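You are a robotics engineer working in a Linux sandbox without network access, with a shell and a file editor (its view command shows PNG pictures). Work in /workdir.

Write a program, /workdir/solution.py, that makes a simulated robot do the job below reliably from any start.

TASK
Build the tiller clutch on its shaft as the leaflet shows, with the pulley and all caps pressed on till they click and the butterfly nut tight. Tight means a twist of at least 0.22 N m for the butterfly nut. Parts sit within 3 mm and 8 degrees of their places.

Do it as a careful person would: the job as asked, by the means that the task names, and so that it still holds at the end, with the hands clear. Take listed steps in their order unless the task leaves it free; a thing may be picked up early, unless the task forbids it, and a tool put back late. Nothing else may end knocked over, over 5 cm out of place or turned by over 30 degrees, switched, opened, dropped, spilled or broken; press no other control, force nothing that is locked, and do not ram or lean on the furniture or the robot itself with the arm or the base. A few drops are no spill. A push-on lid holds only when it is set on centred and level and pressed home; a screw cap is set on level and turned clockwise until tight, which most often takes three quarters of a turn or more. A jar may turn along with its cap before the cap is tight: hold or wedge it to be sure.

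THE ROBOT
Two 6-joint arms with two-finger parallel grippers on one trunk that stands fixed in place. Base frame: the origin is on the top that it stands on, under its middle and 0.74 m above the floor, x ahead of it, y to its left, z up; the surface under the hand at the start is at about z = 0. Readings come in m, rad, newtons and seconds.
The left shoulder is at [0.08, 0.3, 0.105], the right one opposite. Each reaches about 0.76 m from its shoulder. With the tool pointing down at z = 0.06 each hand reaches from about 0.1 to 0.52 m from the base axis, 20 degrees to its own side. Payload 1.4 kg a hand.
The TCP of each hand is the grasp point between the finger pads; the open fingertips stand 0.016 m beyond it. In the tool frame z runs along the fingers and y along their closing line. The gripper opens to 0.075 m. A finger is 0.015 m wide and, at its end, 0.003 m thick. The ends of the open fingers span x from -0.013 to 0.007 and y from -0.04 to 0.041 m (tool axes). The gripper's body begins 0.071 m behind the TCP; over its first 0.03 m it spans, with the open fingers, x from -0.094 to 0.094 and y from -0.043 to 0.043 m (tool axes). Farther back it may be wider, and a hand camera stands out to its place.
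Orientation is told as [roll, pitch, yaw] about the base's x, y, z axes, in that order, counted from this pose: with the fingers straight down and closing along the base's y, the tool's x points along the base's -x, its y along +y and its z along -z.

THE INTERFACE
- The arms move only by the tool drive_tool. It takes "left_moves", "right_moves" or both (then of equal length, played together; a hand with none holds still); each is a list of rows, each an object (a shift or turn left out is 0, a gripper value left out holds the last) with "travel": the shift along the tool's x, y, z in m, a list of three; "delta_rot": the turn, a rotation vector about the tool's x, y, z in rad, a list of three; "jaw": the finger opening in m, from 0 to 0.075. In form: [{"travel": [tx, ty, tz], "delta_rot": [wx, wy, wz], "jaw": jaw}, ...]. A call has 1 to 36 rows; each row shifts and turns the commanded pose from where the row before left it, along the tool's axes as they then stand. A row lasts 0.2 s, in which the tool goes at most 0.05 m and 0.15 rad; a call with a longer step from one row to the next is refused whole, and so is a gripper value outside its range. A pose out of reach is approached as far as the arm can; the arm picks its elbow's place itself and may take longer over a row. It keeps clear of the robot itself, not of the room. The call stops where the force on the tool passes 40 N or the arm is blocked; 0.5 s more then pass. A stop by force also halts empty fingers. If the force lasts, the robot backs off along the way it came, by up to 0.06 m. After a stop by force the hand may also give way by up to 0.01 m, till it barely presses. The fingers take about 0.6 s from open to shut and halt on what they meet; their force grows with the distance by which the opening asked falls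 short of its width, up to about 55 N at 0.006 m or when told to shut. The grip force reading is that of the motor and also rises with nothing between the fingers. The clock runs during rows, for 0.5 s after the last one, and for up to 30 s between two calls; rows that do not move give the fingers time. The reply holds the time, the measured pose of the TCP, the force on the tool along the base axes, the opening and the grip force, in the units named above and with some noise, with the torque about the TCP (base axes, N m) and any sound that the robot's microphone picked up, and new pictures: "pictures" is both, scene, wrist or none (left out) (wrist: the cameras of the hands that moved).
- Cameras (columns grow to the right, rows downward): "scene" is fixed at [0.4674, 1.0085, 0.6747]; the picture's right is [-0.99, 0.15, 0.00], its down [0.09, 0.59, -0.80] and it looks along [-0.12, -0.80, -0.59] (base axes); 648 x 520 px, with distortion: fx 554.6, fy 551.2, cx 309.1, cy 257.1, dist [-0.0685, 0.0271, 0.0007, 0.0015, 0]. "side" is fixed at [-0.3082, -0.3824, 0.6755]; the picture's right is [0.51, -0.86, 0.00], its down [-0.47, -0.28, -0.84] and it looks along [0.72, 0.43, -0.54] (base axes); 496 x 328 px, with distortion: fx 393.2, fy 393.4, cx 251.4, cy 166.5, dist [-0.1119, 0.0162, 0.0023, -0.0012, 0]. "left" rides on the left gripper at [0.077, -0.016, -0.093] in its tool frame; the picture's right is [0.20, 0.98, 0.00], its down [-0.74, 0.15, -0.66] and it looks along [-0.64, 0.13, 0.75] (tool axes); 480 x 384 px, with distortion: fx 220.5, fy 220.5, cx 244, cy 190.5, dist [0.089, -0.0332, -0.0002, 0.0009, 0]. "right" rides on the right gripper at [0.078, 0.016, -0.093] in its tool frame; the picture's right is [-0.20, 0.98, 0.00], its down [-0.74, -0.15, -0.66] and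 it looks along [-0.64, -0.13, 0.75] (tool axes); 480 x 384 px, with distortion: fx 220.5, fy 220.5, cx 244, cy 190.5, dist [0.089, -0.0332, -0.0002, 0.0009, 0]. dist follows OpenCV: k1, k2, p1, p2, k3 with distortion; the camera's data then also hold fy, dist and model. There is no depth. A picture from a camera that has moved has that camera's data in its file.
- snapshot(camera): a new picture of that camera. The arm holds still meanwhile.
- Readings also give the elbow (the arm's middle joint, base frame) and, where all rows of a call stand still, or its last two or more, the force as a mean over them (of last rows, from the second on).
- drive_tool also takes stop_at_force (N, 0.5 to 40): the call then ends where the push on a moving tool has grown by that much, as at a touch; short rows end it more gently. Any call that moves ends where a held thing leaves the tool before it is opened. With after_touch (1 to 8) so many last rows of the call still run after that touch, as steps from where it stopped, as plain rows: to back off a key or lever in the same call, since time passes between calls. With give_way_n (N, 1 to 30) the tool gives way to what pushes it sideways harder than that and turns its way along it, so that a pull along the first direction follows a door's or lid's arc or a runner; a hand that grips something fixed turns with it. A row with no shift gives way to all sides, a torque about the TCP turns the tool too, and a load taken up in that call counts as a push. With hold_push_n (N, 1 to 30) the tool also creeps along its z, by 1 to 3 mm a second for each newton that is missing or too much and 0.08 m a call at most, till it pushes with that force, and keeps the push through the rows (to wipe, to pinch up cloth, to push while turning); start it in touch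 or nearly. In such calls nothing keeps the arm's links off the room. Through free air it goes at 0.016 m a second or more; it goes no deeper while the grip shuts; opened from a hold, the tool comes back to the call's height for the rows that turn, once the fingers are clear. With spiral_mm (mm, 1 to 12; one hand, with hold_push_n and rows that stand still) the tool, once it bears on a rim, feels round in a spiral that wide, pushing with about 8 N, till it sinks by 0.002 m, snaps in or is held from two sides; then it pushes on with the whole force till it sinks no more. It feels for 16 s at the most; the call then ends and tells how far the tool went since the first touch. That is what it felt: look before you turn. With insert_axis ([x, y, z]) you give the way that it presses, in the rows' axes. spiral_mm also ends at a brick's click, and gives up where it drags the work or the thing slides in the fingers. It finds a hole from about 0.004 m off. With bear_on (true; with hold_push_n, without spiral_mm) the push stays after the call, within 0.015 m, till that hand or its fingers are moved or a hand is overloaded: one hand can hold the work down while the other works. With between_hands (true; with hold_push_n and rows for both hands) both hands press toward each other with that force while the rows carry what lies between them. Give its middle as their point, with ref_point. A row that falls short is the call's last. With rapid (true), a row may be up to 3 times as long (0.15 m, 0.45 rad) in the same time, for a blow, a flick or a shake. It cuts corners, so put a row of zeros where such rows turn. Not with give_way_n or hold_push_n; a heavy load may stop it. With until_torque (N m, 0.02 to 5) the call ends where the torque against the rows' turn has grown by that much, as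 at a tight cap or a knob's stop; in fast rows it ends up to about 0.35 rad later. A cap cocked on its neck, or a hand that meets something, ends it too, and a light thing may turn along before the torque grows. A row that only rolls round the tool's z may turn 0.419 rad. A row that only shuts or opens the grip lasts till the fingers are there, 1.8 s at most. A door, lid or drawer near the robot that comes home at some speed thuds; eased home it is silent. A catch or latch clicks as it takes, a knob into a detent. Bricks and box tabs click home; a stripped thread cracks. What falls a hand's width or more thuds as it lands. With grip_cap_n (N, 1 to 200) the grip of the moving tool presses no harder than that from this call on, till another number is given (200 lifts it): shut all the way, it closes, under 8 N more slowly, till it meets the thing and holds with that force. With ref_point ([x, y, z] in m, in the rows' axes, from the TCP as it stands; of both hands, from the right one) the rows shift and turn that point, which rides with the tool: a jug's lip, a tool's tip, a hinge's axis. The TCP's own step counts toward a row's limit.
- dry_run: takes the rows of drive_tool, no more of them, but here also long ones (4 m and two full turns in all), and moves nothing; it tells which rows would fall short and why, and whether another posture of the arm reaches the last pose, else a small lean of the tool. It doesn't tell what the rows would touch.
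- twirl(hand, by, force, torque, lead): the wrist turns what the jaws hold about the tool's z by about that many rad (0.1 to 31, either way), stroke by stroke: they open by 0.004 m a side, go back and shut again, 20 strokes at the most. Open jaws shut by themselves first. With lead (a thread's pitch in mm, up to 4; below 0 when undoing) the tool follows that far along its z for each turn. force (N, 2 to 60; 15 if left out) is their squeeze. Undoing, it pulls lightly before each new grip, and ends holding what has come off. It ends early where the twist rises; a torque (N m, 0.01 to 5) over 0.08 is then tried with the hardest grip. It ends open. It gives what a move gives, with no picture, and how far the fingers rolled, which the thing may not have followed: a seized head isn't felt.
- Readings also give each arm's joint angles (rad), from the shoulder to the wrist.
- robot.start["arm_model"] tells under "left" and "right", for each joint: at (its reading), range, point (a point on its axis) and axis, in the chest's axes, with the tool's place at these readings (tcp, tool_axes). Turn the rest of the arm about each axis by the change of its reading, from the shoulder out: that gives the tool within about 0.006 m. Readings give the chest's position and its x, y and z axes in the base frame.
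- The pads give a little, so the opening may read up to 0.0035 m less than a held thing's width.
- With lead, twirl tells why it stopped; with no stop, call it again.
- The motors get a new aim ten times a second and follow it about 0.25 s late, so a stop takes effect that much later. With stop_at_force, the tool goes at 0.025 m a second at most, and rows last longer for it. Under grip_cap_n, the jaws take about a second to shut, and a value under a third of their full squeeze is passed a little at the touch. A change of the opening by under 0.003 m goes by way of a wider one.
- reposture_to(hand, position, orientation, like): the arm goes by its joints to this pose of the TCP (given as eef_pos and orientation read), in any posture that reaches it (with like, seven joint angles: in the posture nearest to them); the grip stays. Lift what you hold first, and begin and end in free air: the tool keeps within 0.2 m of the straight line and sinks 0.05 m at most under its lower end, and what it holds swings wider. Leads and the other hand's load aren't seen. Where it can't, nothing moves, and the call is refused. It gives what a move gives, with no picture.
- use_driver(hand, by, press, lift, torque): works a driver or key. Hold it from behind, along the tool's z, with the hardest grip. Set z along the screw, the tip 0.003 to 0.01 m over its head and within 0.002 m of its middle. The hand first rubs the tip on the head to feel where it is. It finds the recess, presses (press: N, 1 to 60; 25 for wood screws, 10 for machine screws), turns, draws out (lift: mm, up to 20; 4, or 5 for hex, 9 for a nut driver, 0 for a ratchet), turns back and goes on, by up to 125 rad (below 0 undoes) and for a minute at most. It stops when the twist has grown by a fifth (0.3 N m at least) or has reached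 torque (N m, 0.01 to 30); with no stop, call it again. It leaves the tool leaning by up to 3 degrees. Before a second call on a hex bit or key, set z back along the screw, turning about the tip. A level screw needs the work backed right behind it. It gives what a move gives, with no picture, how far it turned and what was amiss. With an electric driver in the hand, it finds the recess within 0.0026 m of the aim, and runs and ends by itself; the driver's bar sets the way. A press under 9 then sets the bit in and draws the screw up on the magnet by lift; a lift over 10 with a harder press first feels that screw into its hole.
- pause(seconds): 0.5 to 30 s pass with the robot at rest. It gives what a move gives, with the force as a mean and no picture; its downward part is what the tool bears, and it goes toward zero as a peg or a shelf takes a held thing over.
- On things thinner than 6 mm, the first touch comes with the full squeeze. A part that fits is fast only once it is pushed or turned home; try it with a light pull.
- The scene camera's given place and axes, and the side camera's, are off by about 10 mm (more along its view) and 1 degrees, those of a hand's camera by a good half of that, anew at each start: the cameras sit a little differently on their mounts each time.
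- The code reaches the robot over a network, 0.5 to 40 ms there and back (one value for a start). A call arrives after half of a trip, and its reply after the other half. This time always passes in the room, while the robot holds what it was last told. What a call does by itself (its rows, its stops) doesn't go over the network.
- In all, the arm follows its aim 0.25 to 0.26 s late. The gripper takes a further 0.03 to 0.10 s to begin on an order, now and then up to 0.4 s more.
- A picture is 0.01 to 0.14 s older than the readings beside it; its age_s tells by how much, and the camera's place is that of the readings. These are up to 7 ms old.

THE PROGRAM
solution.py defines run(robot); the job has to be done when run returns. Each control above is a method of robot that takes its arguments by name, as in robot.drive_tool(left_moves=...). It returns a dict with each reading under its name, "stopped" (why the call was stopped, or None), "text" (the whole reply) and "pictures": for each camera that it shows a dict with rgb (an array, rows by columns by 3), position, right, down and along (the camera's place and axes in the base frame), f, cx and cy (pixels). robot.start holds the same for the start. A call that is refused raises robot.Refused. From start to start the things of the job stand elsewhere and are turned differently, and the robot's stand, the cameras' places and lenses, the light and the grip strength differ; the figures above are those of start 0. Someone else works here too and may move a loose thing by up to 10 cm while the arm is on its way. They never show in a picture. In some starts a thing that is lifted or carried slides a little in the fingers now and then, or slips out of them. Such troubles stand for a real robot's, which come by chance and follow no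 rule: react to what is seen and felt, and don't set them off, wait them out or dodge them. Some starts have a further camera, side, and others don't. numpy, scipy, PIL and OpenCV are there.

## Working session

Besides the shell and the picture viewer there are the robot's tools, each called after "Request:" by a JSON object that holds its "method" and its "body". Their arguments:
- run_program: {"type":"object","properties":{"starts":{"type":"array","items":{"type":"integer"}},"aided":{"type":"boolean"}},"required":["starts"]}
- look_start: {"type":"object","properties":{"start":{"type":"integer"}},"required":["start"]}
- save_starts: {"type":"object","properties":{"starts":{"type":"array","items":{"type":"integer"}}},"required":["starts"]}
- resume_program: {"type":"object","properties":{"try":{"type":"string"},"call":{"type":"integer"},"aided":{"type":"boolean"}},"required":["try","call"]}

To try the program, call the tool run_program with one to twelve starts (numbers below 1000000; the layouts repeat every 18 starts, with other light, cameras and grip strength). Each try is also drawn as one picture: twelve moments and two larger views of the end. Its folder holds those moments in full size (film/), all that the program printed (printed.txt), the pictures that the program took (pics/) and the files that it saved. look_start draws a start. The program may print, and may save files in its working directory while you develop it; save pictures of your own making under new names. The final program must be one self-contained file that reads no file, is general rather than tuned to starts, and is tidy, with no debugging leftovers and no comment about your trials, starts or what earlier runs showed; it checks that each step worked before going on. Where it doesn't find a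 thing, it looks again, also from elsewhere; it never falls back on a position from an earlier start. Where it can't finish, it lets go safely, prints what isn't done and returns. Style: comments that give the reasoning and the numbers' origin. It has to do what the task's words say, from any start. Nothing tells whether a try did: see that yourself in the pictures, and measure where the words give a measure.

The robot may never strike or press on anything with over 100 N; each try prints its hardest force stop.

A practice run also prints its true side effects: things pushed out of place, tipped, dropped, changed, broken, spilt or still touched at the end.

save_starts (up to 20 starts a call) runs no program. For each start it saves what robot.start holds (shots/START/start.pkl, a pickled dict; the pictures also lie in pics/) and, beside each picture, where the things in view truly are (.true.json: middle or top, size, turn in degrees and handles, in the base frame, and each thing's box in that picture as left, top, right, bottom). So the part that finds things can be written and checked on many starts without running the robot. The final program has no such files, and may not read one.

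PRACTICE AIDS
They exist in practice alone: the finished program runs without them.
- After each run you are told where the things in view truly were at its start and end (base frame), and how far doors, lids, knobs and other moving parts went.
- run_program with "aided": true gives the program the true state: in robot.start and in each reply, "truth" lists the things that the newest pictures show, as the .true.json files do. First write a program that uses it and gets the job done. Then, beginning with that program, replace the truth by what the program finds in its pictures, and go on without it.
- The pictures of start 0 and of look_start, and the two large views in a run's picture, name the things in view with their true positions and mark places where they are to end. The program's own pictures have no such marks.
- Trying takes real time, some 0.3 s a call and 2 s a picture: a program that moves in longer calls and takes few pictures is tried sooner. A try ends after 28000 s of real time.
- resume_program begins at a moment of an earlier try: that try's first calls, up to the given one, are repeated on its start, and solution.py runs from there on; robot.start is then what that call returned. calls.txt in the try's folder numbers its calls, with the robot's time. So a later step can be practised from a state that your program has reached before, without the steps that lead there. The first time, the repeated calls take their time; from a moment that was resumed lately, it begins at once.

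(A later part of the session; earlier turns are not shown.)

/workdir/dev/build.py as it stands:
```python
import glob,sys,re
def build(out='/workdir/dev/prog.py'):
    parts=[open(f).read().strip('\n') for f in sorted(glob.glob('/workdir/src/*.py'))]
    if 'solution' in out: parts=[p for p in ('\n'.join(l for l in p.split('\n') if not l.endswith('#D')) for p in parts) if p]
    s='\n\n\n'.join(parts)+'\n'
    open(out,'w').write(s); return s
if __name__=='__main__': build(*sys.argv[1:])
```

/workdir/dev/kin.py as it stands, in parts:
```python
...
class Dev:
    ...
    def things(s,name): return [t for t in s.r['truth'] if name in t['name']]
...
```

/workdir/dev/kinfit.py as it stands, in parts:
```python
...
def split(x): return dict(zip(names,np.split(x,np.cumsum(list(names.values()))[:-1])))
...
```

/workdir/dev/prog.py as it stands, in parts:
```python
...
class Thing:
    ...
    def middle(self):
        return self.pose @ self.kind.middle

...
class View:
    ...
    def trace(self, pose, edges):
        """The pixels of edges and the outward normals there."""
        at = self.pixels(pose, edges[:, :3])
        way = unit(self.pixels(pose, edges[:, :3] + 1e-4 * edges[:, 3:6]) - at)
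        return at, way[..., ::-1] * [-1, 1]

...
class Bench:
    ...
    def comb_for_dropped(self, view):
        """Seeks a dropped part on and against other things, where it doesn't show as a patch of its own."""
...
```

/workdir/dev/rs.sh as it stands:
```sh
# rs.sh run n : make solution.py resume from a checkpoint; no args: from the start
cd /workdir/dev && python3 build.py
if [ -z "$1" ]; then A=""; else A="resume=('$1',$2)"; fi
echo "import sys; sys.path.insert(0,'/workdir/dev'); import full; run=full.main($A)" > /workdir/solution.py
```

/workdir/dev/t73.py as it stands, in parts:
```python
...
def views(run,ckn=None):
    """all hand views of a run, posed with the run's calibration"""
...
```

```bash
cd /workdir/dev; cat > t76.py <<'EOF'
from t73 import *
prog.note=lambda *a:None
for run,ns in (('053_start130',(128,132,216)),('053_start133',(217,284))):
    cks=sorted(int(f.split('ck')[-1][:-4]) for f in glob.glob(f'/workdir/runs/{run}/ck*.pkl'))
    for n in ns:
        b,N,get=views(run,max(c for c in cks if c<n)); v=get(n); b.dropped=SHOE; k=len(b.things); t=time.time()
        b.comb_for_dropped(v); print(run,n,[(x.kind.name,x.kind.turns,round(x.merit,2),x.middle[:3,3].round(3)) for x in b.things[k:]],round(time.time()-t,1))
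# true combs of earlier runs
for f in sorted(glob.glob('/workdir/runs/0[45]*/trace.txt')):
    run=f.split('/')[-2]
    if run.startswith('053'): continue
    kind=None
    for l in open(f):
        if ' plan ' in l: kind=[s.kind for s in STEPS if 'plan '+s.kind.name in l][0]
        if ' comb ' in l: print(run,kind and kind.name,l.strip()[:90])
EOF
python3 t76.py
```

```text
053_start130 128 [] 6.5
053_start130 132 [] 15.6
053_start130 216 [] 22.9
053_start133 217 [] 8.2
053_start133 284 [] 13.3
045_start13 pin cap 199 comb [0. 0. 0. 0. 0. 0.] 0.88 T[371 229  63] y-146 t0
045_start3 shoe 261 comb [0. 0. 0. 0. 0. 0.] 1.1 T[ 382 -212   52] y-25 t0
045_start3 shoe 284 comb [ 0. -0.  0.  0.  0.  0.] 0.83 T[ 352 -171   52] y95 t0
045_start3 shoe 295 comb [0. 0. 0. 0. 0. 0.] 1.09 T[ 382 -212   52] y-25 t0
045_start3 shoe 320 comb [ 0. -0.  0.  0.  0.  0.] 0.87 T[ 352 -171   52] y95 t0
045_start3 shoe 368 comb [0. 0. 0. 0. 0. 0.] 0.8 T[ 352 -171   52] y95 t0
045_start3 shoe 388 comb [0. 0. 0. 0. 0. 0.] 0.81 T[ 352 -171   52] y95 t0
045_start3 shoe 399 comb [0. 0. 0. 0. 0. 0.] 1.06 T[ 382 -212   52] y-25 t0
045_start3 shoe 465 comb [0. 0. 0. 0. 0. 0.] 0.85 T[ 352 -171   52] y95 t0
045_start3 shoe 479 comb [0. 0. 0. 0. 0. 0.] 0.9 T[ 352 -171   52] y95 t0
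045_start3 shoe 492 comb [0. 0. 0. 0. 0. 0.] 1.11 T[ 352 -171   52] y95 t0
045_start3 shoe 534 comb [0. 0. 0. 0. 0. 0.] 0.81 T[ 382 -212   52] y-25 t0
045_start3 shoe 555 comb [0. 0. 0. 0. 0. 0.] 0.88 T[ 352 -171   52] y95 t0
045_start3 shoe 563 comb [0. 0. 0. 0. 0. 0.] 0.93 T[ 352 -171   52] y95 t0
045_start3 shoe 589 comb [0. 0. 0. 0. 0. 0.] 0.99 T[ 352 -171   52] y95 t0
045_start3 shoe 672 comb [0. 0. 0. 0. 0. 0.] 0.88 T[ 352 -171   52] y95 t0
045_start3 shoe 691 comb [0. 0. 0. 0. 0. 0.] 0.9 T[ 352 -171   52] y95 t0
045_start3 shoe 711 comb [0. 0. 0. 0. 0. 0.] 1.12 T[ 382 -212   52] y-25 t0
045_start3 shoe 725 comb [0. 0. 0. 0. 0. 0.] 0.9 T[ 352 -171   52] y95 t0
045_start7 shoe 135 comb [-0.  0.  0.  0.  0.  0.] 0.88 T[ 370 -155   52] y140 t0
045_start7 shoe 161 comb [0. 0. 0. 0. 0. 0.] 0.86 T[ 387 -202   52] y-100 t0
045_start7 shoe 171 comb [0. 0. 0. 0. 0. 0.] 0.83 T[ 370 -155   52] y140 t0
045_start7 shoe 190 comb [-0.  0.  0.  0.  0.  0.] 0.82 T[180 111   7] y-112 t0
045_start7 pulley 561 comb [0. 0. 0. 0. 0. 0.] 1.13 T[ 626 -166    9] y87 t0
045_start7 top washer 605 comb [0. 0. 0. 0. 0. 0.] 0.85 T[ 401 -137   82] y-21 t43
045_start7 top washer 622 comb [0. 0. 0. 0. 0. 0.] 0.89 T[ 401 -137   82] y-21 t43
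045_start7 top washer 639 comb [0. 0. 0. 0. 0. 0.] 0.87 T[ 401 -137   82] y-21 t43
045_start7 top washer 653 comb [0. 0. 0. 0. 0. 0.] 0.84 T[ 401 -137   82] y-21 t43
045_start7 top washer 710 comb [0. 0. 0. 0. 0. 0.] 0.86 T[ 401 -137   82] y-21 t43
045_start7 top washer 741 comb [0. 0. 0. 0. 0. 0.] 0.84 T[ 401 -137   82] y-21 t43
045_start7 top washer 815 comb [0. 0. 0. 0. 0. 0.] 1.01 T[ 401 -137   82] y-21 t43
045_start7 top washer 832 comb [0. 0. 0. 0. 0. 0.] 0.91 T[ 401 -137   82] y-21 t43
045_start7 top washer 876 comb [ 0. -0.  0.  0.  0.  0.] 1.0 T[ 401 -137   82] y-21 t43
045_start7 top washer 900 comb [0. 0. 0. 0. 0. 0.] 0.87 T[ 401 -137   82] y-21 t43
045_start7 top washer 917 comb [0. 0. 0. 0. 0. 0.] 0.91 T[ 401 -137   82] y-21 t43
045_start7 top washer 942 comb [0. 0. 0. 0. 0. 0.] 0.83 T[ 401 -137   82] y-21 t43
045_start7 top washer 959 comb [0. 0. 0. 0. 0. 0.] 0.93 T[ 401 -137   82] y-21 t43
045_start7 top washer 976 comb [-0.  0.  0.  0.  0.  0.] 0.81 T[ 401 -137   82] y-21 t43
045_start7 top washer 1004 comb [0. 0. 0. 0. 0. 0.] 0.91 T[ 401 -137   82] y-21 t43
045_start86 shoe 104 comb [0. 0. 0. 0. 0. 0.] 0.8 T[ 244 -136    7] y-150 t0
045_start86 shoe 129 comb [0. 0. 0. 0. 0. 0.] 0.9 T[ 384 -198   52] y20 t0
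045_start86 shoe 194 comb [0. 0. 0. 0. 0. 0.] 0.83 T[88  5  7] y-62 t0
045_start88 top washer 347 comb [0. 0. 0. 0. 0. 0.] 0.95 T[345 -44  14] y-45 t0
047_start102 shoe 152 comb [-0.  0.  0.  0.  0.  0.] 0.87 T[370  52  52] y-175 t0
047_start102 shoe 160 comb [-0.  0.  0.  0.  0.  0.] 0.83 T[370  52  52] y-175 t0
047_start102 shoe 193 comb [0. 0. 0. 0. 0. 0.] 0.83 T[370  52  52] y-175 t0
047_start102 shoe 205 comb [0. 0. 0. 0. 0. 0.] 0.84 T[370  52  52] y-175 t0
047_start102 shoe 214 comb [0. 0. 0. 0. 0. 0.] 1.0 T[370  52  52] y-175 t0
047_start102 shoe 225 comb [-0.  0.  0.  0.  0.  0.] 0.86 T[412  82  52] y65 t0
047_start102 shoe 255 comb [0. 0. 0. 0. 0. 0.] 1.03 T[370  52  52] y-175 t0
047_start102 shoe 275 comb [ 0. -0.  0.  0.  0.  0.] 0.81 T[370  52  52] y-175 t0
047_start102 shoe 287 comb [ 0. -0.  0.  0.  0.  0.] 0.97 T[370  52  52] y-175 t0
047_start102 shoe 298 comb [0. 0. 0. 0. 0. 0.] 0.86 T[412  82  52] y65 t0
047_start107 shoe 132 comb [0. 0. 0. 0. 0. 0.] 0.98 T[371  52  52] y-174 t0
047_start107 shoe 180 comb [0. 0. 0. 0. 0. 0.] 0.93 T[371  52  52] y-174 t0
047_start107 shoe 234 comb [ 0. -0.  0.  0.  0.  0.] 0.86 T[420   0  17] y173 t180
047_start107 shoe 260 comb [ 0. -0.  0.  0.  0.  0.] 0.84 T[420   0  17] y173 t180
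047_start107 shoe 271 comb [0. 0. 0. 0. 0. 0.] 0.85 T[371  52  52] y-174 t0
047_start107 shoe 278 comb [0. 0. 0. 0. 0. 0.] 0.92 T[371  52  52] y-174 t0
047_start107 shoe 286 comb [0. 0. 0. 0. 0. 0.] 0.92 T[371  52  52] y-174 t0
047_start107 shoe 319 comb [0. 0. 0. 0. 0. 0.] 0.93 T[417  31  52] y-56 t0
047_start107 shoe 332 comb [0. 0. 0. 0. 0. 0.] 0.87 T[371  52  52] y-174 t0
047_start108 shoe 175 comb [0. 0. 0. 0. 0. 0.] 0.93 T[363 178  52] y170 t0
047_start108 shoe 256 comb [0. 0. 0. 0. 0. 0.] 0.81 T[411 196  52] y49 t0
047_start108 shoe 274 comb [-0.  0.  0.  0.  0.  0.] 0.83 T[363 178  52] y170 t0
047_start108 shoe 295 comb [-0.  0.  0.  0.  0.  0.] 0.82 T[411 196  52] y49 t0
047_start108 shoe 303 comb [0. 0. 0. 0. 0. 0.] 0.92 T[411 196  52] y49 t0
047_start108 shoe 336 comb [-0. -0.  0.  0.  0.  0.] 0.96 T[411 196  52] y49 t0
048_start1 shoe 210 comb [ 0. -0.  0.  0.  0.  0.] 1.14 T[132 -88   7] y6 t0
048_start1 top washer 1004 comb [0. 0. 0. 0. 0. 0.] 1.14 T[246  93   2] y-120 t180
048_start10 shoe 111 comb [0. 0. 0. 0. 0. 0.] 0.8 T[ 352 -170   52] y95 t0
048_start10 shoe 154 comb [0. 0. 0. 0. 0. 0.] 0.95 T[ 114 -361    7] y-87 t0
048_start10 pin cap 834 comb [0. 0. 0. 0. 0. 0.] 1.03 T[ 371 -229   63] y-48 t0
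048_start102 pin cap 414 comb [0. 0. 0. 0. 0. 0.] 0.8 T[413  85  63] y-40 t0
048_start102 pin cap 489 comb [0. 0. 0. 0. 0. 0.] 0.89 T[ 30 236   7] y-176 t90
048_start102 pin cap 567 comb [0. 0. 0. 0. 0. 0.] 0.95 T[ 30 236   7] y-176 t90
048_start102 pin cap 709 comb [0. 0. 0. 0. 0. 0.] 1.03 T[400  22  63] y92 t0
048_start102 pin cap 778 comb [0. 0. 0. 0. 0. 0.] 0.96 T[ 30 236   7] y-176 t90
048_start102 pin cap 860 comb [0. 0. 0. 0. 0. 0.] 1.06 T[ 30 236   7] y-176 t90
048_start102 thrust washer 1142 comb [ 0. -0.  0.  0.  0.  0.] 0.73 T[339 185  16] y174 t90
048_start102 thrust washer 1145 comb [0. 0. 0. 0. 0. 0.] 0.86 T[339 185  16] y174 t90
048_start102 thrust washer 1253 comb [-0.  0.  0.  0.  0.  0.] 0.83 T[339 185  16] y174 t90
048_start4 thrust washer 747 comb [0. 0. 0. 0. 0. 0.] 0.98 T[360  85  12] y-47 t180
048_start4 thrust washer 771 comb [0. 0. 0. 0. 0. 0.] 0.86 T[360  85  12] y-47 t180
048_start4 thrust washer 802 comb [0. 0. 0. 0. 0. 0.] 0.82 T[360  85  12] y-47 t180
048_start4 pulley 1090 comb [0. 0. 0. 0. 0. 0.] 1.06 T[415 -63   9] y133 t180
048_start5 shoe 107 comb [-0.  0.  0.  0.  0.  0.] 1.05 T[ 213 -166    7] y17 t0
048_start5 shoe 176 comb [0. 0. 0. 0. 0. 0.] 1.05 T[249 -88   7] y28 t0
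048_start5 shoe 327 comb [-0.  0.  0.  0.  0.  0.] 0.99 T[ 352 -171   52] y95 t0
048_start5 thrust washer 703 comb [0. 0. 0. 0. 0. 0.] 0.82 T[ 431 -150    9] y-72 t154
048_start5 pulley 953 comb [0. 0. 0. 0. 0. 0.] 0.97 T[ 473 -232    9] y63 t180
052_start119 drum 262 comb [-0.  0.  0.  0.  0.  0.] 0.81 T[315 -22  52] y-40 t47
052_start119 drum 297 comb [0. 0. 0. 0. 0. 0.] 1.0 T[310 -20  53] y49 t46
```

```bash
cd /workdir/dev; cat > t77.py <<'EOF'
from t73 import *
prog.note=lambda *a:None
for run,n,kind in (('045_start7',561,PULLEY),('045_start88',347,TOP_WASHER),('048_start1',210,SHOE),('048_start1',1004,TOP_WASHER),('048_start4',1090,PULLEY),('048_start5',107,SHOE),('048_start5',176,SHOE),('048_start5',953,PULLEY),('048_start4',747,THRUST_WASHER)):
    cks=sorted(int(f.split('ck')[-1][:-4]) for f in glob.glob(f'/workdir/runs/{run}/ck*.pkl'))
    try: b,N,get=views(run,max(c for c in cks if c<n)); v=get(n)
    except Exception as e: print(run,repr(e)); continue
    b.dropped=kind; b.things=[t for t in b.things if t.fitted or t.kind.upright is not kind]; k=len(b.things); t=time.time()
    b.comb_for_dropped(v); print(run,n,[(x.kind.name,x.kind.turns,round(x.merit,2),x.middle[:3,3].round(3)) for x in b.things[k:]],round(time.time()-t,1))
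EOF
python3 t77.py; bash rs.sh; cat /workdir/solution.py
```

```text
045_start7 561 [('pulley', 0, np.float64(1.01), array([ 0.62, -0.17,  0.01]))] 6.1
045_start88 347 [('top washer', 0, np.float64(0.76), array([ 0.34, -0.05,  0.01]))] 1.0
048_start1 210 [('shoe', 0, np.float64(0.81), array([ 0.12, -0.09,  0.01]))] 17.7
048_start1 1004 [('top washer', 0, np.float64(0.95), array([0.24, 0.09, 0.  ]))] 0.6
048_start4 1090 [('pulley', 0, np.float64(0.74), array([ 0.41, -0.06,  0.01]))] 5.5
048_start5 107 [('shoe', 0, np.float64(0.82), array([ 0.21, -0.17,  0.01]))] 6.8
048_start5 176 [('shoe', 2, np.float64(0.82), array([ 0.25, -0.2 ,  0.01]))] 15.0
048_start5 953 [('pulley', 0, np.float64(0.7), array([ 0.47, -0.23,  0.01]))] 5.3
048_start4 747 [('thrust washer', 0, np.float64(0.79), array([0.36, 0.08, 0.01]))] 0.7
import sys; sys.path.insert(0,'/workdir/dev'); import full; run=full.main()
```

Request:
{"method": "run_program", "body": {"starts": [136,137,138,139,140,141,142,143,144,145,146,147]}}

```text
start 136: the program ran to its end; ended at 838 s after 437 calls; force stops 0; side effects: none; picture: runs/054_start136/film.png
truly, at the start (base frame, m): clutch shoe middle [0.225, 0.02, 0.007], turned -59.0 degrees; clutch shoe middle [0.545, 0.079, 0.007], turned 150.0 degrees; clutch shoe middle [0.475, -0.134, 0.007], turned 13.0 degrees; thrust washer middle [0.448, 0.007, 0.023], turned -93.0 degrees; bearing sleeve middle [0.164, -0.256, 0.014], turned 19.0 degrees; clutch drum middle [0.338, -0.374, 0.025], turned 65.0 degrees; top washer middle [0.445, -0.049, 0.023], turned -93.0 degrees; pin cap middle [0.353, -0.089, 0.005], turned -59.0 degrees; pin cap middle [0.535, -0.155, 0.005], turned 80.0 degrees; pin cap middle [0.502, -0.042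, 0.005], turned -17.0 degrees; belt pulley middle [0.19, -0.414, 0.009], turned 74.0 degrees; butterfly nut middle [0.492, -0.307, 0.011], turned 156.0 degrees; thread cap middle [0.289, -0.599, 0.007], turned -83.0 degrees; clutch leaflet middle [0.668, -0.197, 0.133], turned -92.0 degrees; washer peg board middle [0.446, -0.021, 0.014], turned -93.0 degrees
truly, at the end (base frame, m): clutch shoe middle [0.331, -0.217, 0.052], turned -145.0 degrees; clutch shoe middle [0.352, -0.171, 0.052], turned 96.0 degrees; clutch shoe middle [0.382, -0.212, 0.052], turned -25.0 degrees; thrust washer middle [0.355, -0.2, 0.067], turned -145.0 degrees; bearing sleeve middle [0.355, -0.2, 0.083], turned -175.0 degrees; clutch drum middle [0.355, -0.2, 0.071], turned 95.0 degrees; top washer middle [0.355, -0.2, 0.098], turned -105.0 degrees; pin cap middle [0.371, -0.229, 0.063], turned -34.0 degrees; belt pulley middle [0.355, -0.2, 0.081], turned 166.0 degrees; butterfly nut middle [0.355, -0.2, 0.11], turned 139.0 degrees; thread cap middle [0.355, -0.2, 0.122], turned -58.0 degrees
57 shoe is no longer there.
DONE clicks 5

start 137: the program ran to its end; ended at 893 s after 476 calls; force stops 0; side effects: none; picture: runs/054_start137/film.png
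truly, at the start (base frame, m): clutch shoe middle [0.196, 0.214, 0.007], turned -21.0 degrees; clutch shoe middle [0.432, 0.045, 0.007], turned 177.0 degrees; clutch shoe middle [0.232, 0.436, 0.007], turned -96.0 degrees; thrust washer middle [0.398, 0.227, 0.023], turned -104.0 degrees; bearing sleeve middle [0.422, -0.181, 0.014], turned 136.0 degrees; clutch drum middle [0.309, -0.168, 0.025], turned -88.0 degrees; top washer middle [0.385, 0.173, 0.023], turned -104.0 degrees; pin cap middle [0.251, 0.325, 0.005], turned 177.0 degrees; pin cap middle [0.332, 0.314, 0.005], turned 143.0 degrees; pin cap middle [0.181, 0.136, 0.005], turned 150.0 degrees; belt pulley middle [0.424, -0.274, 0.009], turned -19.0 degrees; butterfly nut middle [0.211, -0.202, 0.011], turned 60.0 degrees; thread cap middle [0.219, -0.065, 0.007], turned 87.0 degrees; washer peg board middle [0.391, 0.2, 0.014], turned -104.0 degrees; clutch leaflet middle [0.594, 0.173, 0.133], turned -94.0 degrees
truly, at the end (base frame, m): clutch shoe middle [0.281, 0.033, 0.052], turned -145.0 degrees; clutch shoe middle [0.332, 0.038, 0.052], turned -26.0 degrees; clutch shoe middle [0.302, 0.08, 0.052], turned 94.0 degrees; thrust washer middle [0.305, 0.05, 0.067], turned -153.0 degrees; clutch drum middle [0.305, 0.051, 0.071], turned -53.0 degrees; top washer middle [0.305, 0.051, 0.098], turned 136.0 degrees; belt pulley middle [0.305, 0.051, 0.081], turned 38.0 degrees; butterfly nut middle [0.305, 0.05, 0.11], turned -51.0 degrees; thread cap middle [0.305, 0.05, 0.122], turned 102.0 degrees; washer peg board middle [0.391, 0.2, 0.014], turned -104.0 degrees
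56 fingers didn't get the shoe.
DONE clicks 5

start 138: the program ran to its end; ended at 977 s after 515 calls; force stops 0; side effects: none; picture: runs/054_start138/film.png
truly, at the start (base frame, m): clutch shoe middle [0.428, -0.103, 0.007], turned 24.0 degrees; clutch shoe middle [0.274, -0.03, 0.007], turned -119.0 degrees; clutch shoe middle [0.078, 0.09, 0.007], turned 76.0 degrees; thrust washer middle [0.234, 0.184, 0.023], turned 12.0 degrees; bearing sleeve middle [0.475, 0.139, 0.014], turned -176.0 degrees; clutch drum middle [0.567, 0.158, 0.025], turned 107.0 degrees; top washer middle [0.289, 0.196, 0.023], turned 12.0 degrees; pin cap middle [0.462, 0.198, 0.005], turned -16.0 degrees; pin cap middle [0.341, -0.057, 0.005], turned 52.0 degrees; pin cap middle [0.016, -0.078, 0.005], turned -130.0 degrees; belt pulley middle [0.683, 0.231, 0.009], turned -111.0 degrees; butterfly nut middle [0.497, -0.067, 0.011], turned 121.0 degrees; thread cap middle [0.741, 0.003, 0.007], turned -30.0 degrees; clutch leaflet middle [0.378, 0.375, 0.133], turned -2.0 degrees; washer peg board middle [0.262, 0.19, 0.014], turned 12.0 degrees
truly, at the end (base frame, m): clutch shoe middle [0.412, 0.082, 0.052], turned 65.0 degrees; clutch shoe middle [0.418, 0.031, 0.052], turned -55.0 degrees; clutch shoe middle [0.371, 0.052, 0.052], turned -176.0 degrees; thrust washer middle [0.4, 0.055, 0.067], turned -31.0 degrees; bearing sleeve middle [0.4, 0.055, 0.083], turned 79.0 degrees; clutch drum middle [0.4, 0.055, 0.071], turned 93.0 degrees; top washer middle [0.4, 0.054, 0.098], turned -31.0 degrees; belt pulley middle [0.4, 0.055, 0.081], turned -133.0 degrees; butterfly nut middle [0.4, 0.055, 0.11], turned 41.0 degrees; thread cap middle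 [0.4, 0.055, 0.122], turned 66.0 degrees; clutch leaflet middle [0.378, 0.375, 0.133], turned -2.0 degrees; washer peg board middle [0.261, 0.19, 0.014], turned 12.0 degrees
471 thread cap lies differently than it seemed.
DONE clicks 5

start 139: the program ran to its end; ended at 851 s after 459 calls; force stops 0; side effects: none; picture: runs/054_start139/film.png
truly, at the start (base frame, m): clutch shoe middle [0.21, 0.163, 0.007], turned 176.0 degrees; clutch shoe middle [0.26, 0.31, 0.007], turned -154.0 degrees; clutch shoe middle [0.255, 0.509, 0.007], turned -75.0 degrees; thrust washer middle [0.466, 0.291, 0.023], turned -64.0 degrees; bearing sleeve middle [0.552, -0.075, 0.014], turned 18.0 degrees; clutch drum middle [0.148, 0.047, 0.025], turned 122.0 degrees; top washer middle [0.49, 0.241, 0.023], turned -64.0 degrees; pin cap middle [0.549, 0.461, 0.005], turned 150.0 degrees; pin cap middle [0.439, 0.044, 0.005], turned 47.0 degrees; pin cap middle [0.372, 0.552, 0.005], turned 108.0 degrees; belt pulley middle [0.293, -0.013, 0.009], turned 66.0 degrees; butterfly nut middle [0.478, 0.094, 0.011], turned 99.0 degrees; thread cap middle [0.294, -0.151, 0.007], turned -9.0 degrees
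truly, at the end (base frame, m): clutch shoe middle [0.352, 0.23, 0.052], turned 95.0 degrees; clutch shoe middle [0.382, 0.188, 0.052], turned -25.0 degrees; clutch shoe middle [0.331, 0.183, 0.052], turned -146.0 degrees; thrust washer middle [0.355, 0.2, 0.067], turned -119.0 degrees; bearing sleeve middle [0.355, 0.2, 0.083], turned 169.0 degrees; clutch drum middle [0.354, 0.2, 0.071], turned 165.0 degrees; top washer middle [0.355, 0.2, 0.098], turned -58.0 degrees; pin cap middle [0.322, 0.2, 0.063], turned 129.0 degrees; pin cap middle [0.371, 0.171, 0.063], turned 38.0 degrees; belt pulley middle [0.354, 0.2, 0.081], turned 105.0 degrees; butterfly nut middle [0.355, 0.2, 0.11], turned 139.0 degrees; thread cap middle [0.355, 0.2, 0.122], turned 25.0 degrees; washer peg board middle [0.478, 0.266, 0.014], turned -65.0 degrees
DONE clicks 5

start 140: the program ran to its end; ended at 835 s after 443 calls; force stops 0; side effects: none; picture: runs/054_start140/film.png
truly, at the start (base frame, m): clutch shoe middle [0.144, -0.162, 0.007], turned -103.0 degrees; clutch shoe middle [0.26, -0.089, 0.007], turned 140.0 degrees; clutch shoe middle [0.092, -0.058, 0.007], turned -59.0 degrees; thrust washer middle [0.327, 0.008, 0.023], turned -58.0 degrees; bearing sleeve middle [0.443, -0.512, 0.014], turned 131.0 degrees; clutch drum middle [0.508, -0.187, 0.025], turned -32.0 degrees; top washer middle [0.356, -0.04, 0.023], turned -58.0 degrees; pin cap middle [0.033, 0.06, 0.005], turned 126.0 degrees; pin cap middle [0.449, -0.034, 0.005], turned -132.0 degrees; pin cap middle [0.427, -0.059, 0.005], turned -50.0 degrees; belt pulley middle [0.241, -0.312, 0.009], turned -104.0 degrees; butterfly nut middle [0.539, -0.377, 0.011], turned -129.0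 degrees; thread cap middle [0.599, -0.391, 0.007], turned 48.0 degrees; washer peg board middle [0.342, -0.016, 0.014], turned -58.0 degrees; clutch leaflet middle [0.646, -0.047, 0.133], turned -44.0 degrees
truly, at the end (base frame, m): clutch shoe middle [0.334, -0.19, 0.052], turned 140.0 degrees; clutch shoe middle [0.385, -0.198, 0.052], turned 19.0 degrees; clutch shoe middle [0.353, -0.238, 0.052], turned -99.0 degrees; thrust washer middle [0.357, -0.209, 0.068], turned -124.0 degrees; bearing sleeve middle [0.357, -0.208, 0.083], turned 164.0 degrees; clutch drum middle [0.356, -0.208, 0.071], turned -15.0 degrees; top washer middle [0.357, -0.208, 0.098], turned -79.0 degrees; pin cap middle [0.349, -0.177, 0.063], turned 140.0 degrees; pin cap middle [0.334, -0.232, 0.063], turned -125.0 degrees; pin cap middle [0.389, -0.217, 0.063], turned -79.0 degrees; belt pulley middle [0.356, -0.208, 0.081], turned -53.0 degrees; butterfly nut middle [0.357, -0.209, 0.11], turned -139.0 degrees; thread cap middle [0.357, -0.209, 0.122], turned 80.0 degrees
DONE clicks 5

start 141: the program ran to its end; ended at 1215 s after 652 calls; force stops 0; side effects: none; picture: runs/054_start141/film.png
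truly, at the start (base frame, m): clutch shoe middle [0.377, -0.121, 0.007], turned 27.0 degrees; clutch shoe middle [0.217, -0.094, 0.007], turned -74.0 degrees; clutch shoe middle [0.221, 0.025, 0.007], turned -114.0 degrees; thrust washer middle [0.292, 0.144, 0.023], turned 4.0 degrees; bearing sleeve middle [0.291, 0.05, 0.014], turned -96.0 degrees; clutch drum middle [0.613, 0.109, 0.025], turned -36.0 degrees; top washer middle [0.348, 0.148, 0.023], turned 4.0 degrees; pin cap middle [0.442, 0.122, 0.005], turned -109.0 degrees; pin cap middle [0.133, -0.027, 0.005], turned 155.0 degrees; pin cap middle [0.512, 0.162, 0.005], turned -69.0 degrees; belt pulley middle [0.697, -0.191, 0.009], turned 75.0 degrees; butterfly nut middle [0.451, -0.16, 0.011], turned 4.0 degrees; thread cap middle [0.78, -0.044, 0.007], turned -103.0 degrees; washer peg board middle [0.32, 0.146, 0.014], turned 4.0 degrees; clutch leaflet middle [0.544, 0.318, 0.133], turned 1.0 degrees
truly, at the end (base frame, m): clutch shoe middle [0.462, 0.032, 0.052], turned 64.0 degrees; clutch shoe middle [0.467, -0.019, 0.052], turned -55.0 degrees; clutch shoe middle [0.421, 0.002, 0.052], turned -175.0 degrees; thrust washer middle [0.45, 0.005, 0.067], turned -37.0 degrees; bearing sleeve middle [0.45, 0.005, 0.083], turned -100.0 degrees; clutch drum middle [0.45, 0.004, 0.071], turned -38.0 degrees; top washer middle [0.45, 0.004, 0.098], turned 46.0 degrees; pin cap middle [0.421, 0.021, 0.063], turned -157.0 degrees; pin cap middle [0.45, -0.028, 0.063], turned -137.0 degrees; belt pulley middle [0.45, 0.004, 0.081], turned 73.0 degrees; butterfly nut middle [0.45, 0.005, 0.11], turned -72.0 degrees; thread cap middle [0.45, 0.005, 0.122], turned -105.0 degrees; washer peg board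 middle [0.32, 0.146, 0.014], turned 4.0 degrees; clutch leaflet middle [0.544, 0.32, 0.133], turned 0.0 degrees
47 shoe is no longer there.
149 shoe doesn't go on.
150 Recovering by other means, as the right arm can't reach there.
394 pulley lies differently than it seemed.
575 Looking again, as no hand gets at the thread cap where it seems to lie.
DONE clicks 5

start 142: the program ran to its end; ended at 798 s after 428 calls; force stops 0; side effects: none; picture: runs/054_start142/film.png
truly, at the start (base frame, m): clutch shoe middle [0.23, 0.133, 0.007], turned 92.0 degrees; clutch shoe middle [0.129, 0.145, 0.007], turned -39.0 degrees; clutch shoe middle [0.129, 0.026, 0.007], turned -97.0 degrees; thrust washer middle [0.275, 0.002, 0.023], turned -47.0 degrees; bearing sleeve middle [0.41, -0.047, 0.014], turned 39.0 degrees; clutch drum middle [0.62, -0.389, 0.025], turned -59.0 degrees; top washer middle [0.313, -0.039, 0.023], turned -47.0 degrees; pin cap middle [0.215, -0.25, 0.005], turned -99.0 degrees; pin cap middle [0.14, -0.18, 0.005], turned 54.0 degrees; pin cap middle [0.385, 0.089, 0.005], turned 50.0 degrees; belt pulley middle [0.555, -0.134, 0.009], turned -179.0 degrees; butterfly nut middle [0.532, -0.324, 0.011], turned -16.0 degrees; thread cap middle [0.455, -0.281, 0.007], turned -130.0 degrees; washer peg board middle [0.294, -0.018, 0.014], turned -47.0 degrees; clutch leaflet middle [0.571, 0.094, 0.133], turned -43.0 degrees
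truly, at the end (base frame, m): clutch shoe middle [0.42, -0.163, 0.052], turned 22.0 degrees; clutch shoe middle [0.37, -0.155, 0.052], turned 140.0 degrees; clutch shoe middle [0.388, -0.202, 0.052], turned -99.0 degrees; thrust washer middle [0.392, -0.173, 0.067], turned -114.0 degrees; bearing sleeve middle [0.392, -0.173, 0.083], turned 28.0 degrees; clutch drum middle [0.392, -0.173, 0.071], turned -32.0 degrees; top washer middle [0.392, -0.173, 0.098], turned -62.0 degrees; pin cap middle [0.424, -0.182, 0.063], turned -63.0 degrees; pin cap middle [0.384, -0.141, 0.063], turned 108.0 degrees; pin cap middle [0.369, -0.197, 0.063], turned 43.0 degrees; belt pulley middle [0.392, -0.173, 0.081], turned -142.0 degrees; butterfly nut middle [0.392, -0.173, 0.11], turned 26.0 degrees; thread cap middle [0.392, -0.173, 0.122], turned -123.0 degrees
405 thread cap is no longer there.
DONE clicks 5

start 143: the program ran to its end; ended at 426 s after 245 calls; force stops 0; side effects: none; picture: runs/054_start143/film.png
truly, at the start (base frame, m): clutch shoe middle [0.436, 0.183, 0.007], turned 2.0 degrees; clutch shoe middle [0.455, -0.056, 0.007], turned 90.0 degrees; clutch shoe middle [0.408, -0.143, 0.007], turned -149.0 degrees; thrust washer middle [0.252, 0.147, 0.023], turned 36.0 degrees; bearing sleeve middle [0.238, 0.026, 0.014], turned 91.0 degrees; clutch drum middle [0.539, 0.111, 0.025], turned 25.0 degrees; top washer middle [0.298, 0.181, 0.023], turned 36.0 degrees; pin cap middle [0.175, -0.014, 0.005], turned -52.0 degrees; pin cap middle [0.17, 0.296, 0.005], turned 83.0 degrees; pin cap middle [0.206, -0.174, 0.005], turned 132.0 degrees; belt pulley middle [0.679, 0.112, 0.009], turned 79.0 degrees; butterfly nut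 middle [0.582, -0.127, 0.011], turned 168.0 degrees; thread cap middle [0.645, -0.147, 0.007], turned 162.0 degrees; clutch leaflet middle [0.423, 0.368, 0.133], turned 0.0 degrees; washer peg board middle [0.275, 0.164, 0.014], turned 36.0 degrees
truly, at the end (base frame, m): clutch shoe middle [0.417, 0.031, 0.052], turned -53.0 degrees; clutch shoe middle [0.412, 0.082, 0.052], turned 65.0 degrees; clutch shoe middle [0.371, 0.052, 0.052], turned -175.0 degrees; thrust washer middle [0.252, 0.147, 0.023], turned 36.0 degrees; bearing sleeve middle [0.238, 0.026, 0.014], turned 91.0 degrees; clutch drum middle [0.539, 0.111, 0.025], turned 25.0 degrees; top washer middle [0.298, 0.181, 0.023], turned 36.0 degrees; pin cap middle [0.4, 0.022, 0.063], turned 0.0 degrees; pin cap middle [0.163, 0.364, 0.005], turned 76.0 degrees; pin cap middle [0.429, 0.072, 0.063], turned -160.0 degrees; belt pulley middle [0.679, 0.112, 0.009], turned 79.0 degrees; butterfly nut middle [0.582, -0.127, 0.011], turned 168.0 degrees; thread cap middle [0.645, -0.147, 0.007], turned 162.0 degrees; washer peg board middle [0.275, 0.164, 0.014], turned 36.0 degrees; clutch leaflet middle [0.423, 0.368, 0.133], turned 0.0 degrees
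127 pin cap lies differently than it seemed.
158 pin cap lies differently than it seemed.
165 pin cap lies differently than it seemed.
198 pin cap doesn't show where it was.
200 left arm can't get there.
202 left arm can't get there.
204 left arm can't get there.
206 left arm can't get there.
208 left arm can't get there.
210 left arm can't get there.
212 left arm can't get there.
214 left arm can't get there.
216 left arm can't get there.
218 left arm can't get there.
220 left arm can't get there.
222 left arm can't get there.
224 left arm can't get there.
226 left arm can't get there.
228 left arm can't get there.
230 left arm can't get there.
232 left arm can't get there.
234 left arm can't get there.
236 left arm can't get there.
238 left arm can't get there.
240 left arm can't get there.
242 left arm can't get there.
244 left arm can't get there.
245 GAVE UP the pin cap didn't go on in 24 attempts

start 144: the program ran to its end; ended at 1178 s after 637 calls; force stops 0; side effects: none; picture: runs/054_start144/film.png
truly, at the start (base frame, m): clutch shoe middle [0.228, 0.119, 0.007], turned 10.0 degrees; clutch shoe middle [0.301, 0.343, 0.007], turned 174.0 degrees; clutch shoe middle [0.548, 0.53, 0.007], turned 116.0 degrees; thrust washer middle [0.64, 0.325, 0.023], turned -156.0 degrees; bearing sleeve middle [0.486, 0.332, 0.014], turned -54.0 degrees; clutch drum middle [0.288, 0.031, 0.025], turned 44.0 degrees; top washer middle [0.589, 0.302, 0.023], turned -156.0 degrees; pin cap middle [0.476, 0.106, 0.005], turned -154.0 degrees; pin cap middle [0.397, -0.01, 0.005], turned 56.0 degrees; pin cap middle [0.516, 0.22, 0.005], turned 112.0 degrees; belt pulley middle [0.359, -0.108, 0.009], turned -26.0 degrees; butterfly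 nut middle [0.261, 0.202, 0.011], turned -66.0 degrees; thread cap middle [0.17, -0.077, 0.007], turned 132.0 degrees; washer peg board middle [0.614, 0.313, 0.014], turned -156.0 degrees; clutch leaflet middle [0.667, 0.038, 0.133], turned -125.0 degrees
truly, at the end (base frame, m): clutch shoe middle [0.411, 0.196, 0.052], turned 50.0 degrees; clutch shoe middle [0.363, 0.178, 0.052], turned 170.0 degrees; clutch shoe middle [0.403, 0.146, 0.052], turned -71.0 degrees; thrust washer middle [0.393, 0.173, 0.067], turned 150.0 degrees; bearing sleeve middle [0.393, 0.173, 0.083], turned -70.0 degrees; clutch drum middle [0.393, 0.173, 0.071], turned 56.0 degrees; top washer middle [0.393, 0.173, 0.098], turned -174.0 degrees; belt pulley middle [0.393, 0.173, 0.081], turned -20.0 degrees; butterfly nut middle [0.392, 0.173, 0.11], turned -135.0 degrees; thread cap middle [0.232, 0.003, 0.008], turned -51.0 degrees; clutch leaflet middle [0.667, 0.038, 0.133], turned -125.0 degrees
20 Leaving out a look, as the right arm finds no clear way.
20 Leaving out a look, as the right arm finds no clear way.
20 Leaving out a look, as the right arm finds no clear way.
20 Leaving out a look, as the right arm finds no clear way.
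20 Leaving out a look, as the right arm finds no clear way.
20 Leaving out a look, as the right arm finds no clear way.
20 Leaving out a look, as the right arm finds no clear way.
20 Leaving out a look, as the right arm finds no clear way.
59 left arm didn't get through (stopped in row 5 (left hand): the held thing left the tool; t
73 left arm didn't get through (stopped in row 9 (left hand): the held thing left the tool; t
311 left arm didn't get through (stopped in row 5 (left hand): the held thing left the tool; t
479 left arm didn't get through (stopped in row 12 (left hand): the held thing left the tool; 
505 thread cap lies differently than it seemed.
510 thread cap lies differently than it seemed.
515 thread cap lies differently than it seemed.
520 thread cap lies differently than it seemed.
525 thread cap lies differently than it seemed.
530 thread cap lies differently than it seemed.
535 thread cap lies differently than it seemed.
540 thread cap lies differently than it seemed.
545 thread cap lies differently than it seemed.
550 thread cap lies differently than it seemed.
555 thread cap lies differently than it seemed.
560 thread cap lies differently than it seemed.
565 thread cap lies differently than it seemed.
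570 thread cap lies differently than it seemed.
590 thread cap is no longer there.
611 thread cap lies differently than it seemed.
616 thread cap lies differently than it seemed.
621 thread cap lies differently than it seemed.
626 thread cap lies differently than it seemed.
631 thread cap lies differently than it seemed.
636 thread cap lies differently than it seemed.
637 GAVE UP the thread cap didn't go on in 24 attempts

start 145: the program ran to its end; ended at 1069 s after 550 calls; force stops 0; side effects: none; picture: runs/054_start145/film.png
truly, at the start (base frame, m): clutch shoe middle [0.375, 0.142, 0.007], turned -49.0 degrees; clutch shoe middle [0.138, -0.01, 0.007], turned 151.0 degrees; clutch shoe middle [0.089, -0.118, 0.007], turned 13.0 degrees; thrust washer middle [0.147, 0.075, 0.023], turned 0.0 degrees; bearing sleeve middle [0.742, 0.019, 0.014], turned 156.0 degrees; clutch drum middle [0.572, -0.158, 0.025], turned 153.0 degrees; top washer middle [0.203, 0.076, 0.023], turned 0.0 degrees; pin cap middle [0.521, 0.125, 0.005], turned -118.0 degrees; pin cap middle [0.079, 0.1, 0.005], turned -161.0 degrees; pin cap middle [0.226, 0.02, 0.005], turned -106.0 degrees; belt pulley middle [0.455, -0.099, 0.009], turned 109.0 degrees; butterfly nut middle [0.333, -0.113, 0.011], turned -77.0 degrees; thread cap middle [0.635, 0.156, 0.007], turned 98.0 degrees; clutch leaflet middle [0.386, 0.331, 0.133], turned -6.0 degrees; washer peg board middle [0.175, 0.076, 0.014], turned 0.0 degrees
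truly, at the end (base frame, m): clutch shoe middle [0.418, -0.019, 0.052], turned -54.0 degrees; clutch shoe middle [0.412, 0.032, 0.052], turned 65.0 degrees; clutch shoe middle [0.371, 0.002, 0.052], turned -175.0 degrees; thrust washer middle [0.4, 0.005, 0.067], turned -53.0 degrees; bearing sleeve middle [0.4, 0.005, 0.083], turned 150.0 degrees; clutch drum middle [0.4, 0.005, 0.071], turned 169.0 degrees; top washer middle [0.4, 0.005, 0.098], turned -10.0 degrees; belt pulley middle [0.4, 0.005, 0.081], turned 52.0 degrees; butterfly nut middle [0.4, 0.005, 0.11], turned -152.0 degrees; thread cap middle [0.4, 0.005, 0.122], turned 56.0 degrees; clutch leaflet middle [0.386, 0.331, 0.133], turned -6.0 degrees; washer peg board middle [0.175, 0.075, 0.014], turned 1.0 degrees
192 fingers didn't get the pin cap.
505 thread cap needs another grip than it seemed.
DONE clicks 5

start 146: the program ran to its end; ended at 858 s after 459 calls; force stops 0; side effects: none; picture: runs/054_start146/film.png
truly, at the start (base frame, m): clutch shoe middle [0.231, -0.186, 0.007], turned -136.0 degrees; clutch shoe middle [0.095, -0.044, 0.007], turned 162.0 degrees; clutch shoe middle [0.269, -0.006, 0.007], turned 125.0 degrees; thrust washer middle [0.328, 0.064, 0.023], turned -52.0 degrees; bearing sleeve middle [0.416, -0.021, 0.014], turned 75.0 degrees; clutch drum middle [0.59, -0.27, 0.025], turned 120.0 degrees; top washer middle [0.363, 0.02, 0.023], turned -52.0 degrees; pin cap middle [0.356, -0.284, 0.005], turned 175.0 degrees; pin cap middle [0.515, -0.201, 0.005], turned -161.0 degrees; pin cap middle [0.228, -0.06, 0.005], turned -6.0 degrees; belt pulley middle [0.469, -0.361, 0.009], turned 134.0 degrees; butterfly nut middle [0.334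, -0.061, 0.011], turned 19.0 degrees; thread cap middle [0.658, -0.391, 0.007], turned 101.0 degrees; washer peg board middle [0.345, 0.042, 0.014], turned -52.0 degrees; clutch leaflet middle [0.586, 0.035, 0.133], turned -49.0 degrees
truly, at the end (base frame, m): clutch shoe middle [0.388, -0.202, 0.052], turned -99.0 degrees; clutch shoe middle [0.369, -0.155, 0.052], turned 140.0 degrees; clutch shoe middle [0.42, -0.163, 0.052], turned 22.0 degrees; thrust washer middle [0.392, -0.173, 0.067], turned -120.0 degrees; bearing sleeve middle [0.392, -0.173, 0.083], turned 60.0 degrees; clutch drum middle [0.392, -0.173, 0.071], turned 133.0 degrees; top washer middle [0.392, -0.173, 0.098], turned -68.0 degrees; pin cap middle [0.424, -0.182, 0.063], turned -53.0 degrees; belt pulley middle [0.392, -0.173, 0.081], turned 166.0 degrees; butterfly nut middle [0.392, -0.173, 0.11], turned -17.0 degrees; thread cap middle [0.392, -0.173, 0.122], turned 111.0 degrees
97 shoe is no longer there.
DONE clicks 5

start 147: the program ran to its end; ended at 839 s after 445 calls; force stops 0; side effects: none; picture: runs/054_start147/film.png
truly, at the start (base frame, m): clutch shoe middle [0.101, -0.014, 0.007], turned -163.0 degrees; clutch shoe middle [0.405, 0.096, 0.007], turned -41.0 degrees; clutch shoe middle [0.517, -0.245, 0.007], turned 20.0 degrees; thrust washer middle [0.463, 0.01, 0.023], turned -87.0 degrees; bearing sleeve middle [0.167, -0.031, 0.014], turned -104.0 degrees; clutch drum middle [0.325, -0.364, 0.025], turned 142.0 degrees; top washer middle [0.466, -0.046, 0.023], turned -87.0 degrees; pin cap middle [0.209, 0.03, 0.005], turned -73.0 degrees; pin cap middle [0.442, -0.112, 0.005], turned 177.0 degrees; pin cap middle [0.343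, -0.037, 0.005], turned 31.0 degrees; butterfly nut middle [0.169, -0.354, 0.011], turned 168.0 degrees; thread cap middle [0.302, -0.483, 0.007], turned 125.0 degrees; washer peg board middle [0.464, -0.018, 0.014], turned -87.0 degrees; clutch leaflet middle [0.676, -0.132, 0.133], turned -88.0 degrees
truly, at the end (base frame, m): clutch shoe middle [0.331, -0.217, 0.052], turned -145.0 degrees; clutch shoe middle [0.352, -0.171, 0.052], turned 95.0 degrees; clutch shoe middle [0.382, -0.212, 0.052], turned -23.0 degrees; thrust washer middle [0.355, -0.2, 0.068], turned -145.0 degrees; bearing sleeve middle [0.355, -0.2, 0.083], turned -144.0 degrees; clutch drum middle [0.355, -0.2, 0.071], turned 163.0 degrees; top washer middle [0.355, -0.2, 0.098], turned -89.0 degrees; pin cap middle [0.371, -0.171, 0.063], turned -99.0 degrees; pin cap middle [0.322, -0.2, 0.063], turned 154.0 degrees; pin cap middle [0.371, -0.229, 0.063], turned -30.0 degrees; belt pulley middle [0.355, -0.2, 0.081], turned 118.0 degrees; butterfly nut middle [0.355, -0.2, 0.11], turned 89.0 degrees; thread cap middle [0.355, -0.2, 0.122], turned -122.0 degrees
DONE clicks 5
```

```bash
cd /workdir; awk '$1+0>=120 && $1+0<=206 || /^==/' runs/054_start143/trace.txt | grep -v " grip \| wide \| base " | cut -c1-150; echo; awk '$1+0>=468 && $1+0<=522 || $1+0>=568 && $1+0<=617' runs/054_start144/trace.txt | cut -c1-150
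```

```text
== ck 38 bearings 94
== ck 56 shoe 141
== ck 80 shoe 176
== ck 102 shoe 208
== ck 122 pin cap 238
 122 plan pin cap left  2.8 0.2 [ 0.17 -0.01] 
  127 confirm [ 8.2 -0.2  0.   0.   0.  -0.3] 0.98 
127 ! Trying again, as the pin cap lies differently than it seemed.
 128 plan pin cap right  3.4 0.4 [ 0.18 -0.02] 
  133 confirm [ 5.   4.7  0.   0.   0.  -0.6] 1.02 
  136 closed [ 0.  -0.6  0.2] 0.0128 
  144 fed [0.6 1.8 5.1] [-1.5 -0.6  0.9] 
  147 fed [0.2 0.3 4.7] [0.6 2.1 2.2] 
  150 seated [-0.1  0.3 -0.7] 
== ck 153 pin cap 288
 153 plan pin cap left  3.1 0.3 [ 0.2  -0.17] 
  158 confirm [8.7 1.  0.  0.  0.  1.6] 0.93 
158 ! Trying again, as the pin cap lies differently than it seemed.
 160 plan pin cap right  3.4 0.2 [ 0.21 -0.18] 
  165 confirm [-1.9  7.9  0.   0.   0.  -1.7] 0.83 
165 ! Trying again, as the pin cap lies differently than it seemed.
 166 plan pin cap left  4.2 0.2 [ 0.2  -0.17] 
  171 confirm [7.7 1.6 0.  0.  0.  0.3] 0.96 
  180 closed [-0.8 -2.  -1.8] 0.0128 
  187 fed [ 1.1  0.2 -0.1] [ 1.6 -0.7  0.2] 
  191 seated [ 1.8  0.5 -1.6] 
== ck 194 pin cap 356
 194 plan pin cap left  4.1 0.3 [0.17 0.3 ] 
  198 confirm [ -7.2 -15.6   0.    0.    0.    0.1] 0.01 
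198 ! Trying again, as the pin cap doesn't show where it was.
 199 plan pin cap left  20.3 0.6 [0.16 0.37] 
200 ! Trying again, as the left arm can't get there.
 201 plan pin cap left  21.8 0.6 [0.16 0.37] 
202 ! Trying again, as the left arm can't get there.
 203 plan pin cap left  23.3 0.6 [0.16 0.37] 
204 ! Trying again, as the left arm can't get there.
 205 plan pin cap left  23.5 0.6 [0.16 0.37] 
206 ! Trying again, as the left arm can't get there.

  468 base [ 2.   0.7 -0.4  0.1 -0.2 -0. ] 0.68 
  468 verify [ 0.1 -0.3 -2.4  0.1 -0.  83.5] 0.5 
 468 plan thread cap left  3.3 0.3 [ 0.17 -0.08] 
  472 confirm [0.1 0.2 0.  0.  0.  0.6] 1.08 
  475 closed [0.7 0.1 1.8] 0.0141 
  477 grip [-0.4 -0.  -0.1 -0.   0.  -0. ] 0.97 
  477 wide [-0.4 -0.  -0.1 -0.   0.3 -0. ] 0.97 
479 ! Trying again, as the left arm didn't get through (stopped in row 12 (left hand): the held thing left the tool; the commanded pose is now the mea
480 ! search [0.38 0.21] ['thread cap']
  483 base [ 0.9  1.1 -1.   0.1 -0.   0.1] 0.74 
483 ! search [0.38 0.1 ] ['thread cap']
  486 base [ 1.6 -1.6 -0.8 -0.1 -0.  -0.1] 0.8 
486 ! search [0.47 0.18] ['thread cap']
  489 base [ 0.7  0.4  0.2 -0.  -0.1  0. ] 0.63 
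489 ! search [0.59 0.31] ['thread cap']
  492 base [0. 0. 0. 0. 0. 0.] 0.0 
492 ! search [0.32 0.16] ['thread cap']
  495 base [ 1.3 -0.8 -0.2 -0.1 -0.1 -0.1] 0.75 
495 ! search [0.3  0.06] ['thread cap']
  498 base [ 0.4 -1.5  0.  -0.1 -0.1 -0.1] 0.89 
498 ! search [ 0.17 -0.07] ['thread cap']
 501 plan thread cap left F2 5.9 0.5 [0.13 0.08] 
  505 confirm [-1.8  1.   0.   0.   0.  -0.1] 0.79 
505 ! Trying again, as the thread cap lies differently than it seemed.
 506 plan thread cap left F2 15.3 0.0 [0.12 0.08] 
  510 confirm [1.6 0.4 0.  0.  0.  2.7] 0.5 
510 ! Trying again, as the thread cap lies differently than it seemed.
 511 plan thread cap left F2 8.0 0.5 [0.13 0.08] 
  515 confirm [-1.3 -0.2  0.   0.   0.   0.5] 0.77 
515 ! Trying again, as the thread cap lies differently than it seemed.
 516 plan thread cap left F2 17.4 0.2 [0.12 0.08] 
  520 confirm [ 0.3 -0.   0.   0.   0.  10.5] 0.44 
520 ! Trying again, as the thread cap lies differently than it seemed.
 521 plan thread cap left F2 9.9 0.5 [0.13 0.08] 
  570 confirm [-1.6  0.8  0.   0.   0.   0.6] 0.77 
570 ! Trying again, as the thread cap lies differently than it seemed.
 571 plan thread cap left F2 28.5 0.2 [0.12 0.08] 
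  575 confirm [0.4 0.2 0.  0.  0.  1.7] 0.69 
  578 closed [-0.3 -1.9  0.8] 0.0171 
  580 grip [-2.1  1.6 -0.5 -0.   0.   0.1] 0.56 
  580 wide [ -5.    9.3 -10.1   2.6   1.5  -0.2] 0.57 
  583 down [-0.8 -0.1 -1.1] [-0.8 -0.6  3.4] 
 586 plan thread cap left F2 21.5 0.8 [0.26 0.04] 
  590 confirm [ 2.4 10.6  0.   0.   0.   2.9] 0.71 
590 ! Trying again, as the thread cap is no longer there.
 591 plan thread cap left F5 20.8 0.8 [0.25 0.04] 
  595 confirm [-1.5 -0.   0.   0.   0.   1. ] 1.14 
  598 closed [0.6 0.  0.4] 0.0141 
  600 grip [ 0.9  0.   1.1  0.   0.  -0. ] 0.48 
  600 wide [-3.4  0.1  1.8 -0.  12.3 -0. ] 0.53 
  603 down [ 0.7 -0.1 -0.7] [ 0.1 -0.7  2. ] 
 606 plan thread cap left F2 21.1 0.6 [0.22 0.  ] 
  611 confirm [-7.6  3.6  0.   0.   0.   0.5] 0.74 
611 ! Trying again, as the thread cap lies differently than it seemed.
 612 plan thread cap left F2 23.4 0.8 [0.23 0.  ] 
  616 confirm [0.7 0.3 0.  0.  0.  4.8] 0.24 
616 ! Trying again, as the thread cap lies differently than it seemed.
 617 plan thread cap left F2 23.2 0.6 [ 0.23 -0.  ] 
```

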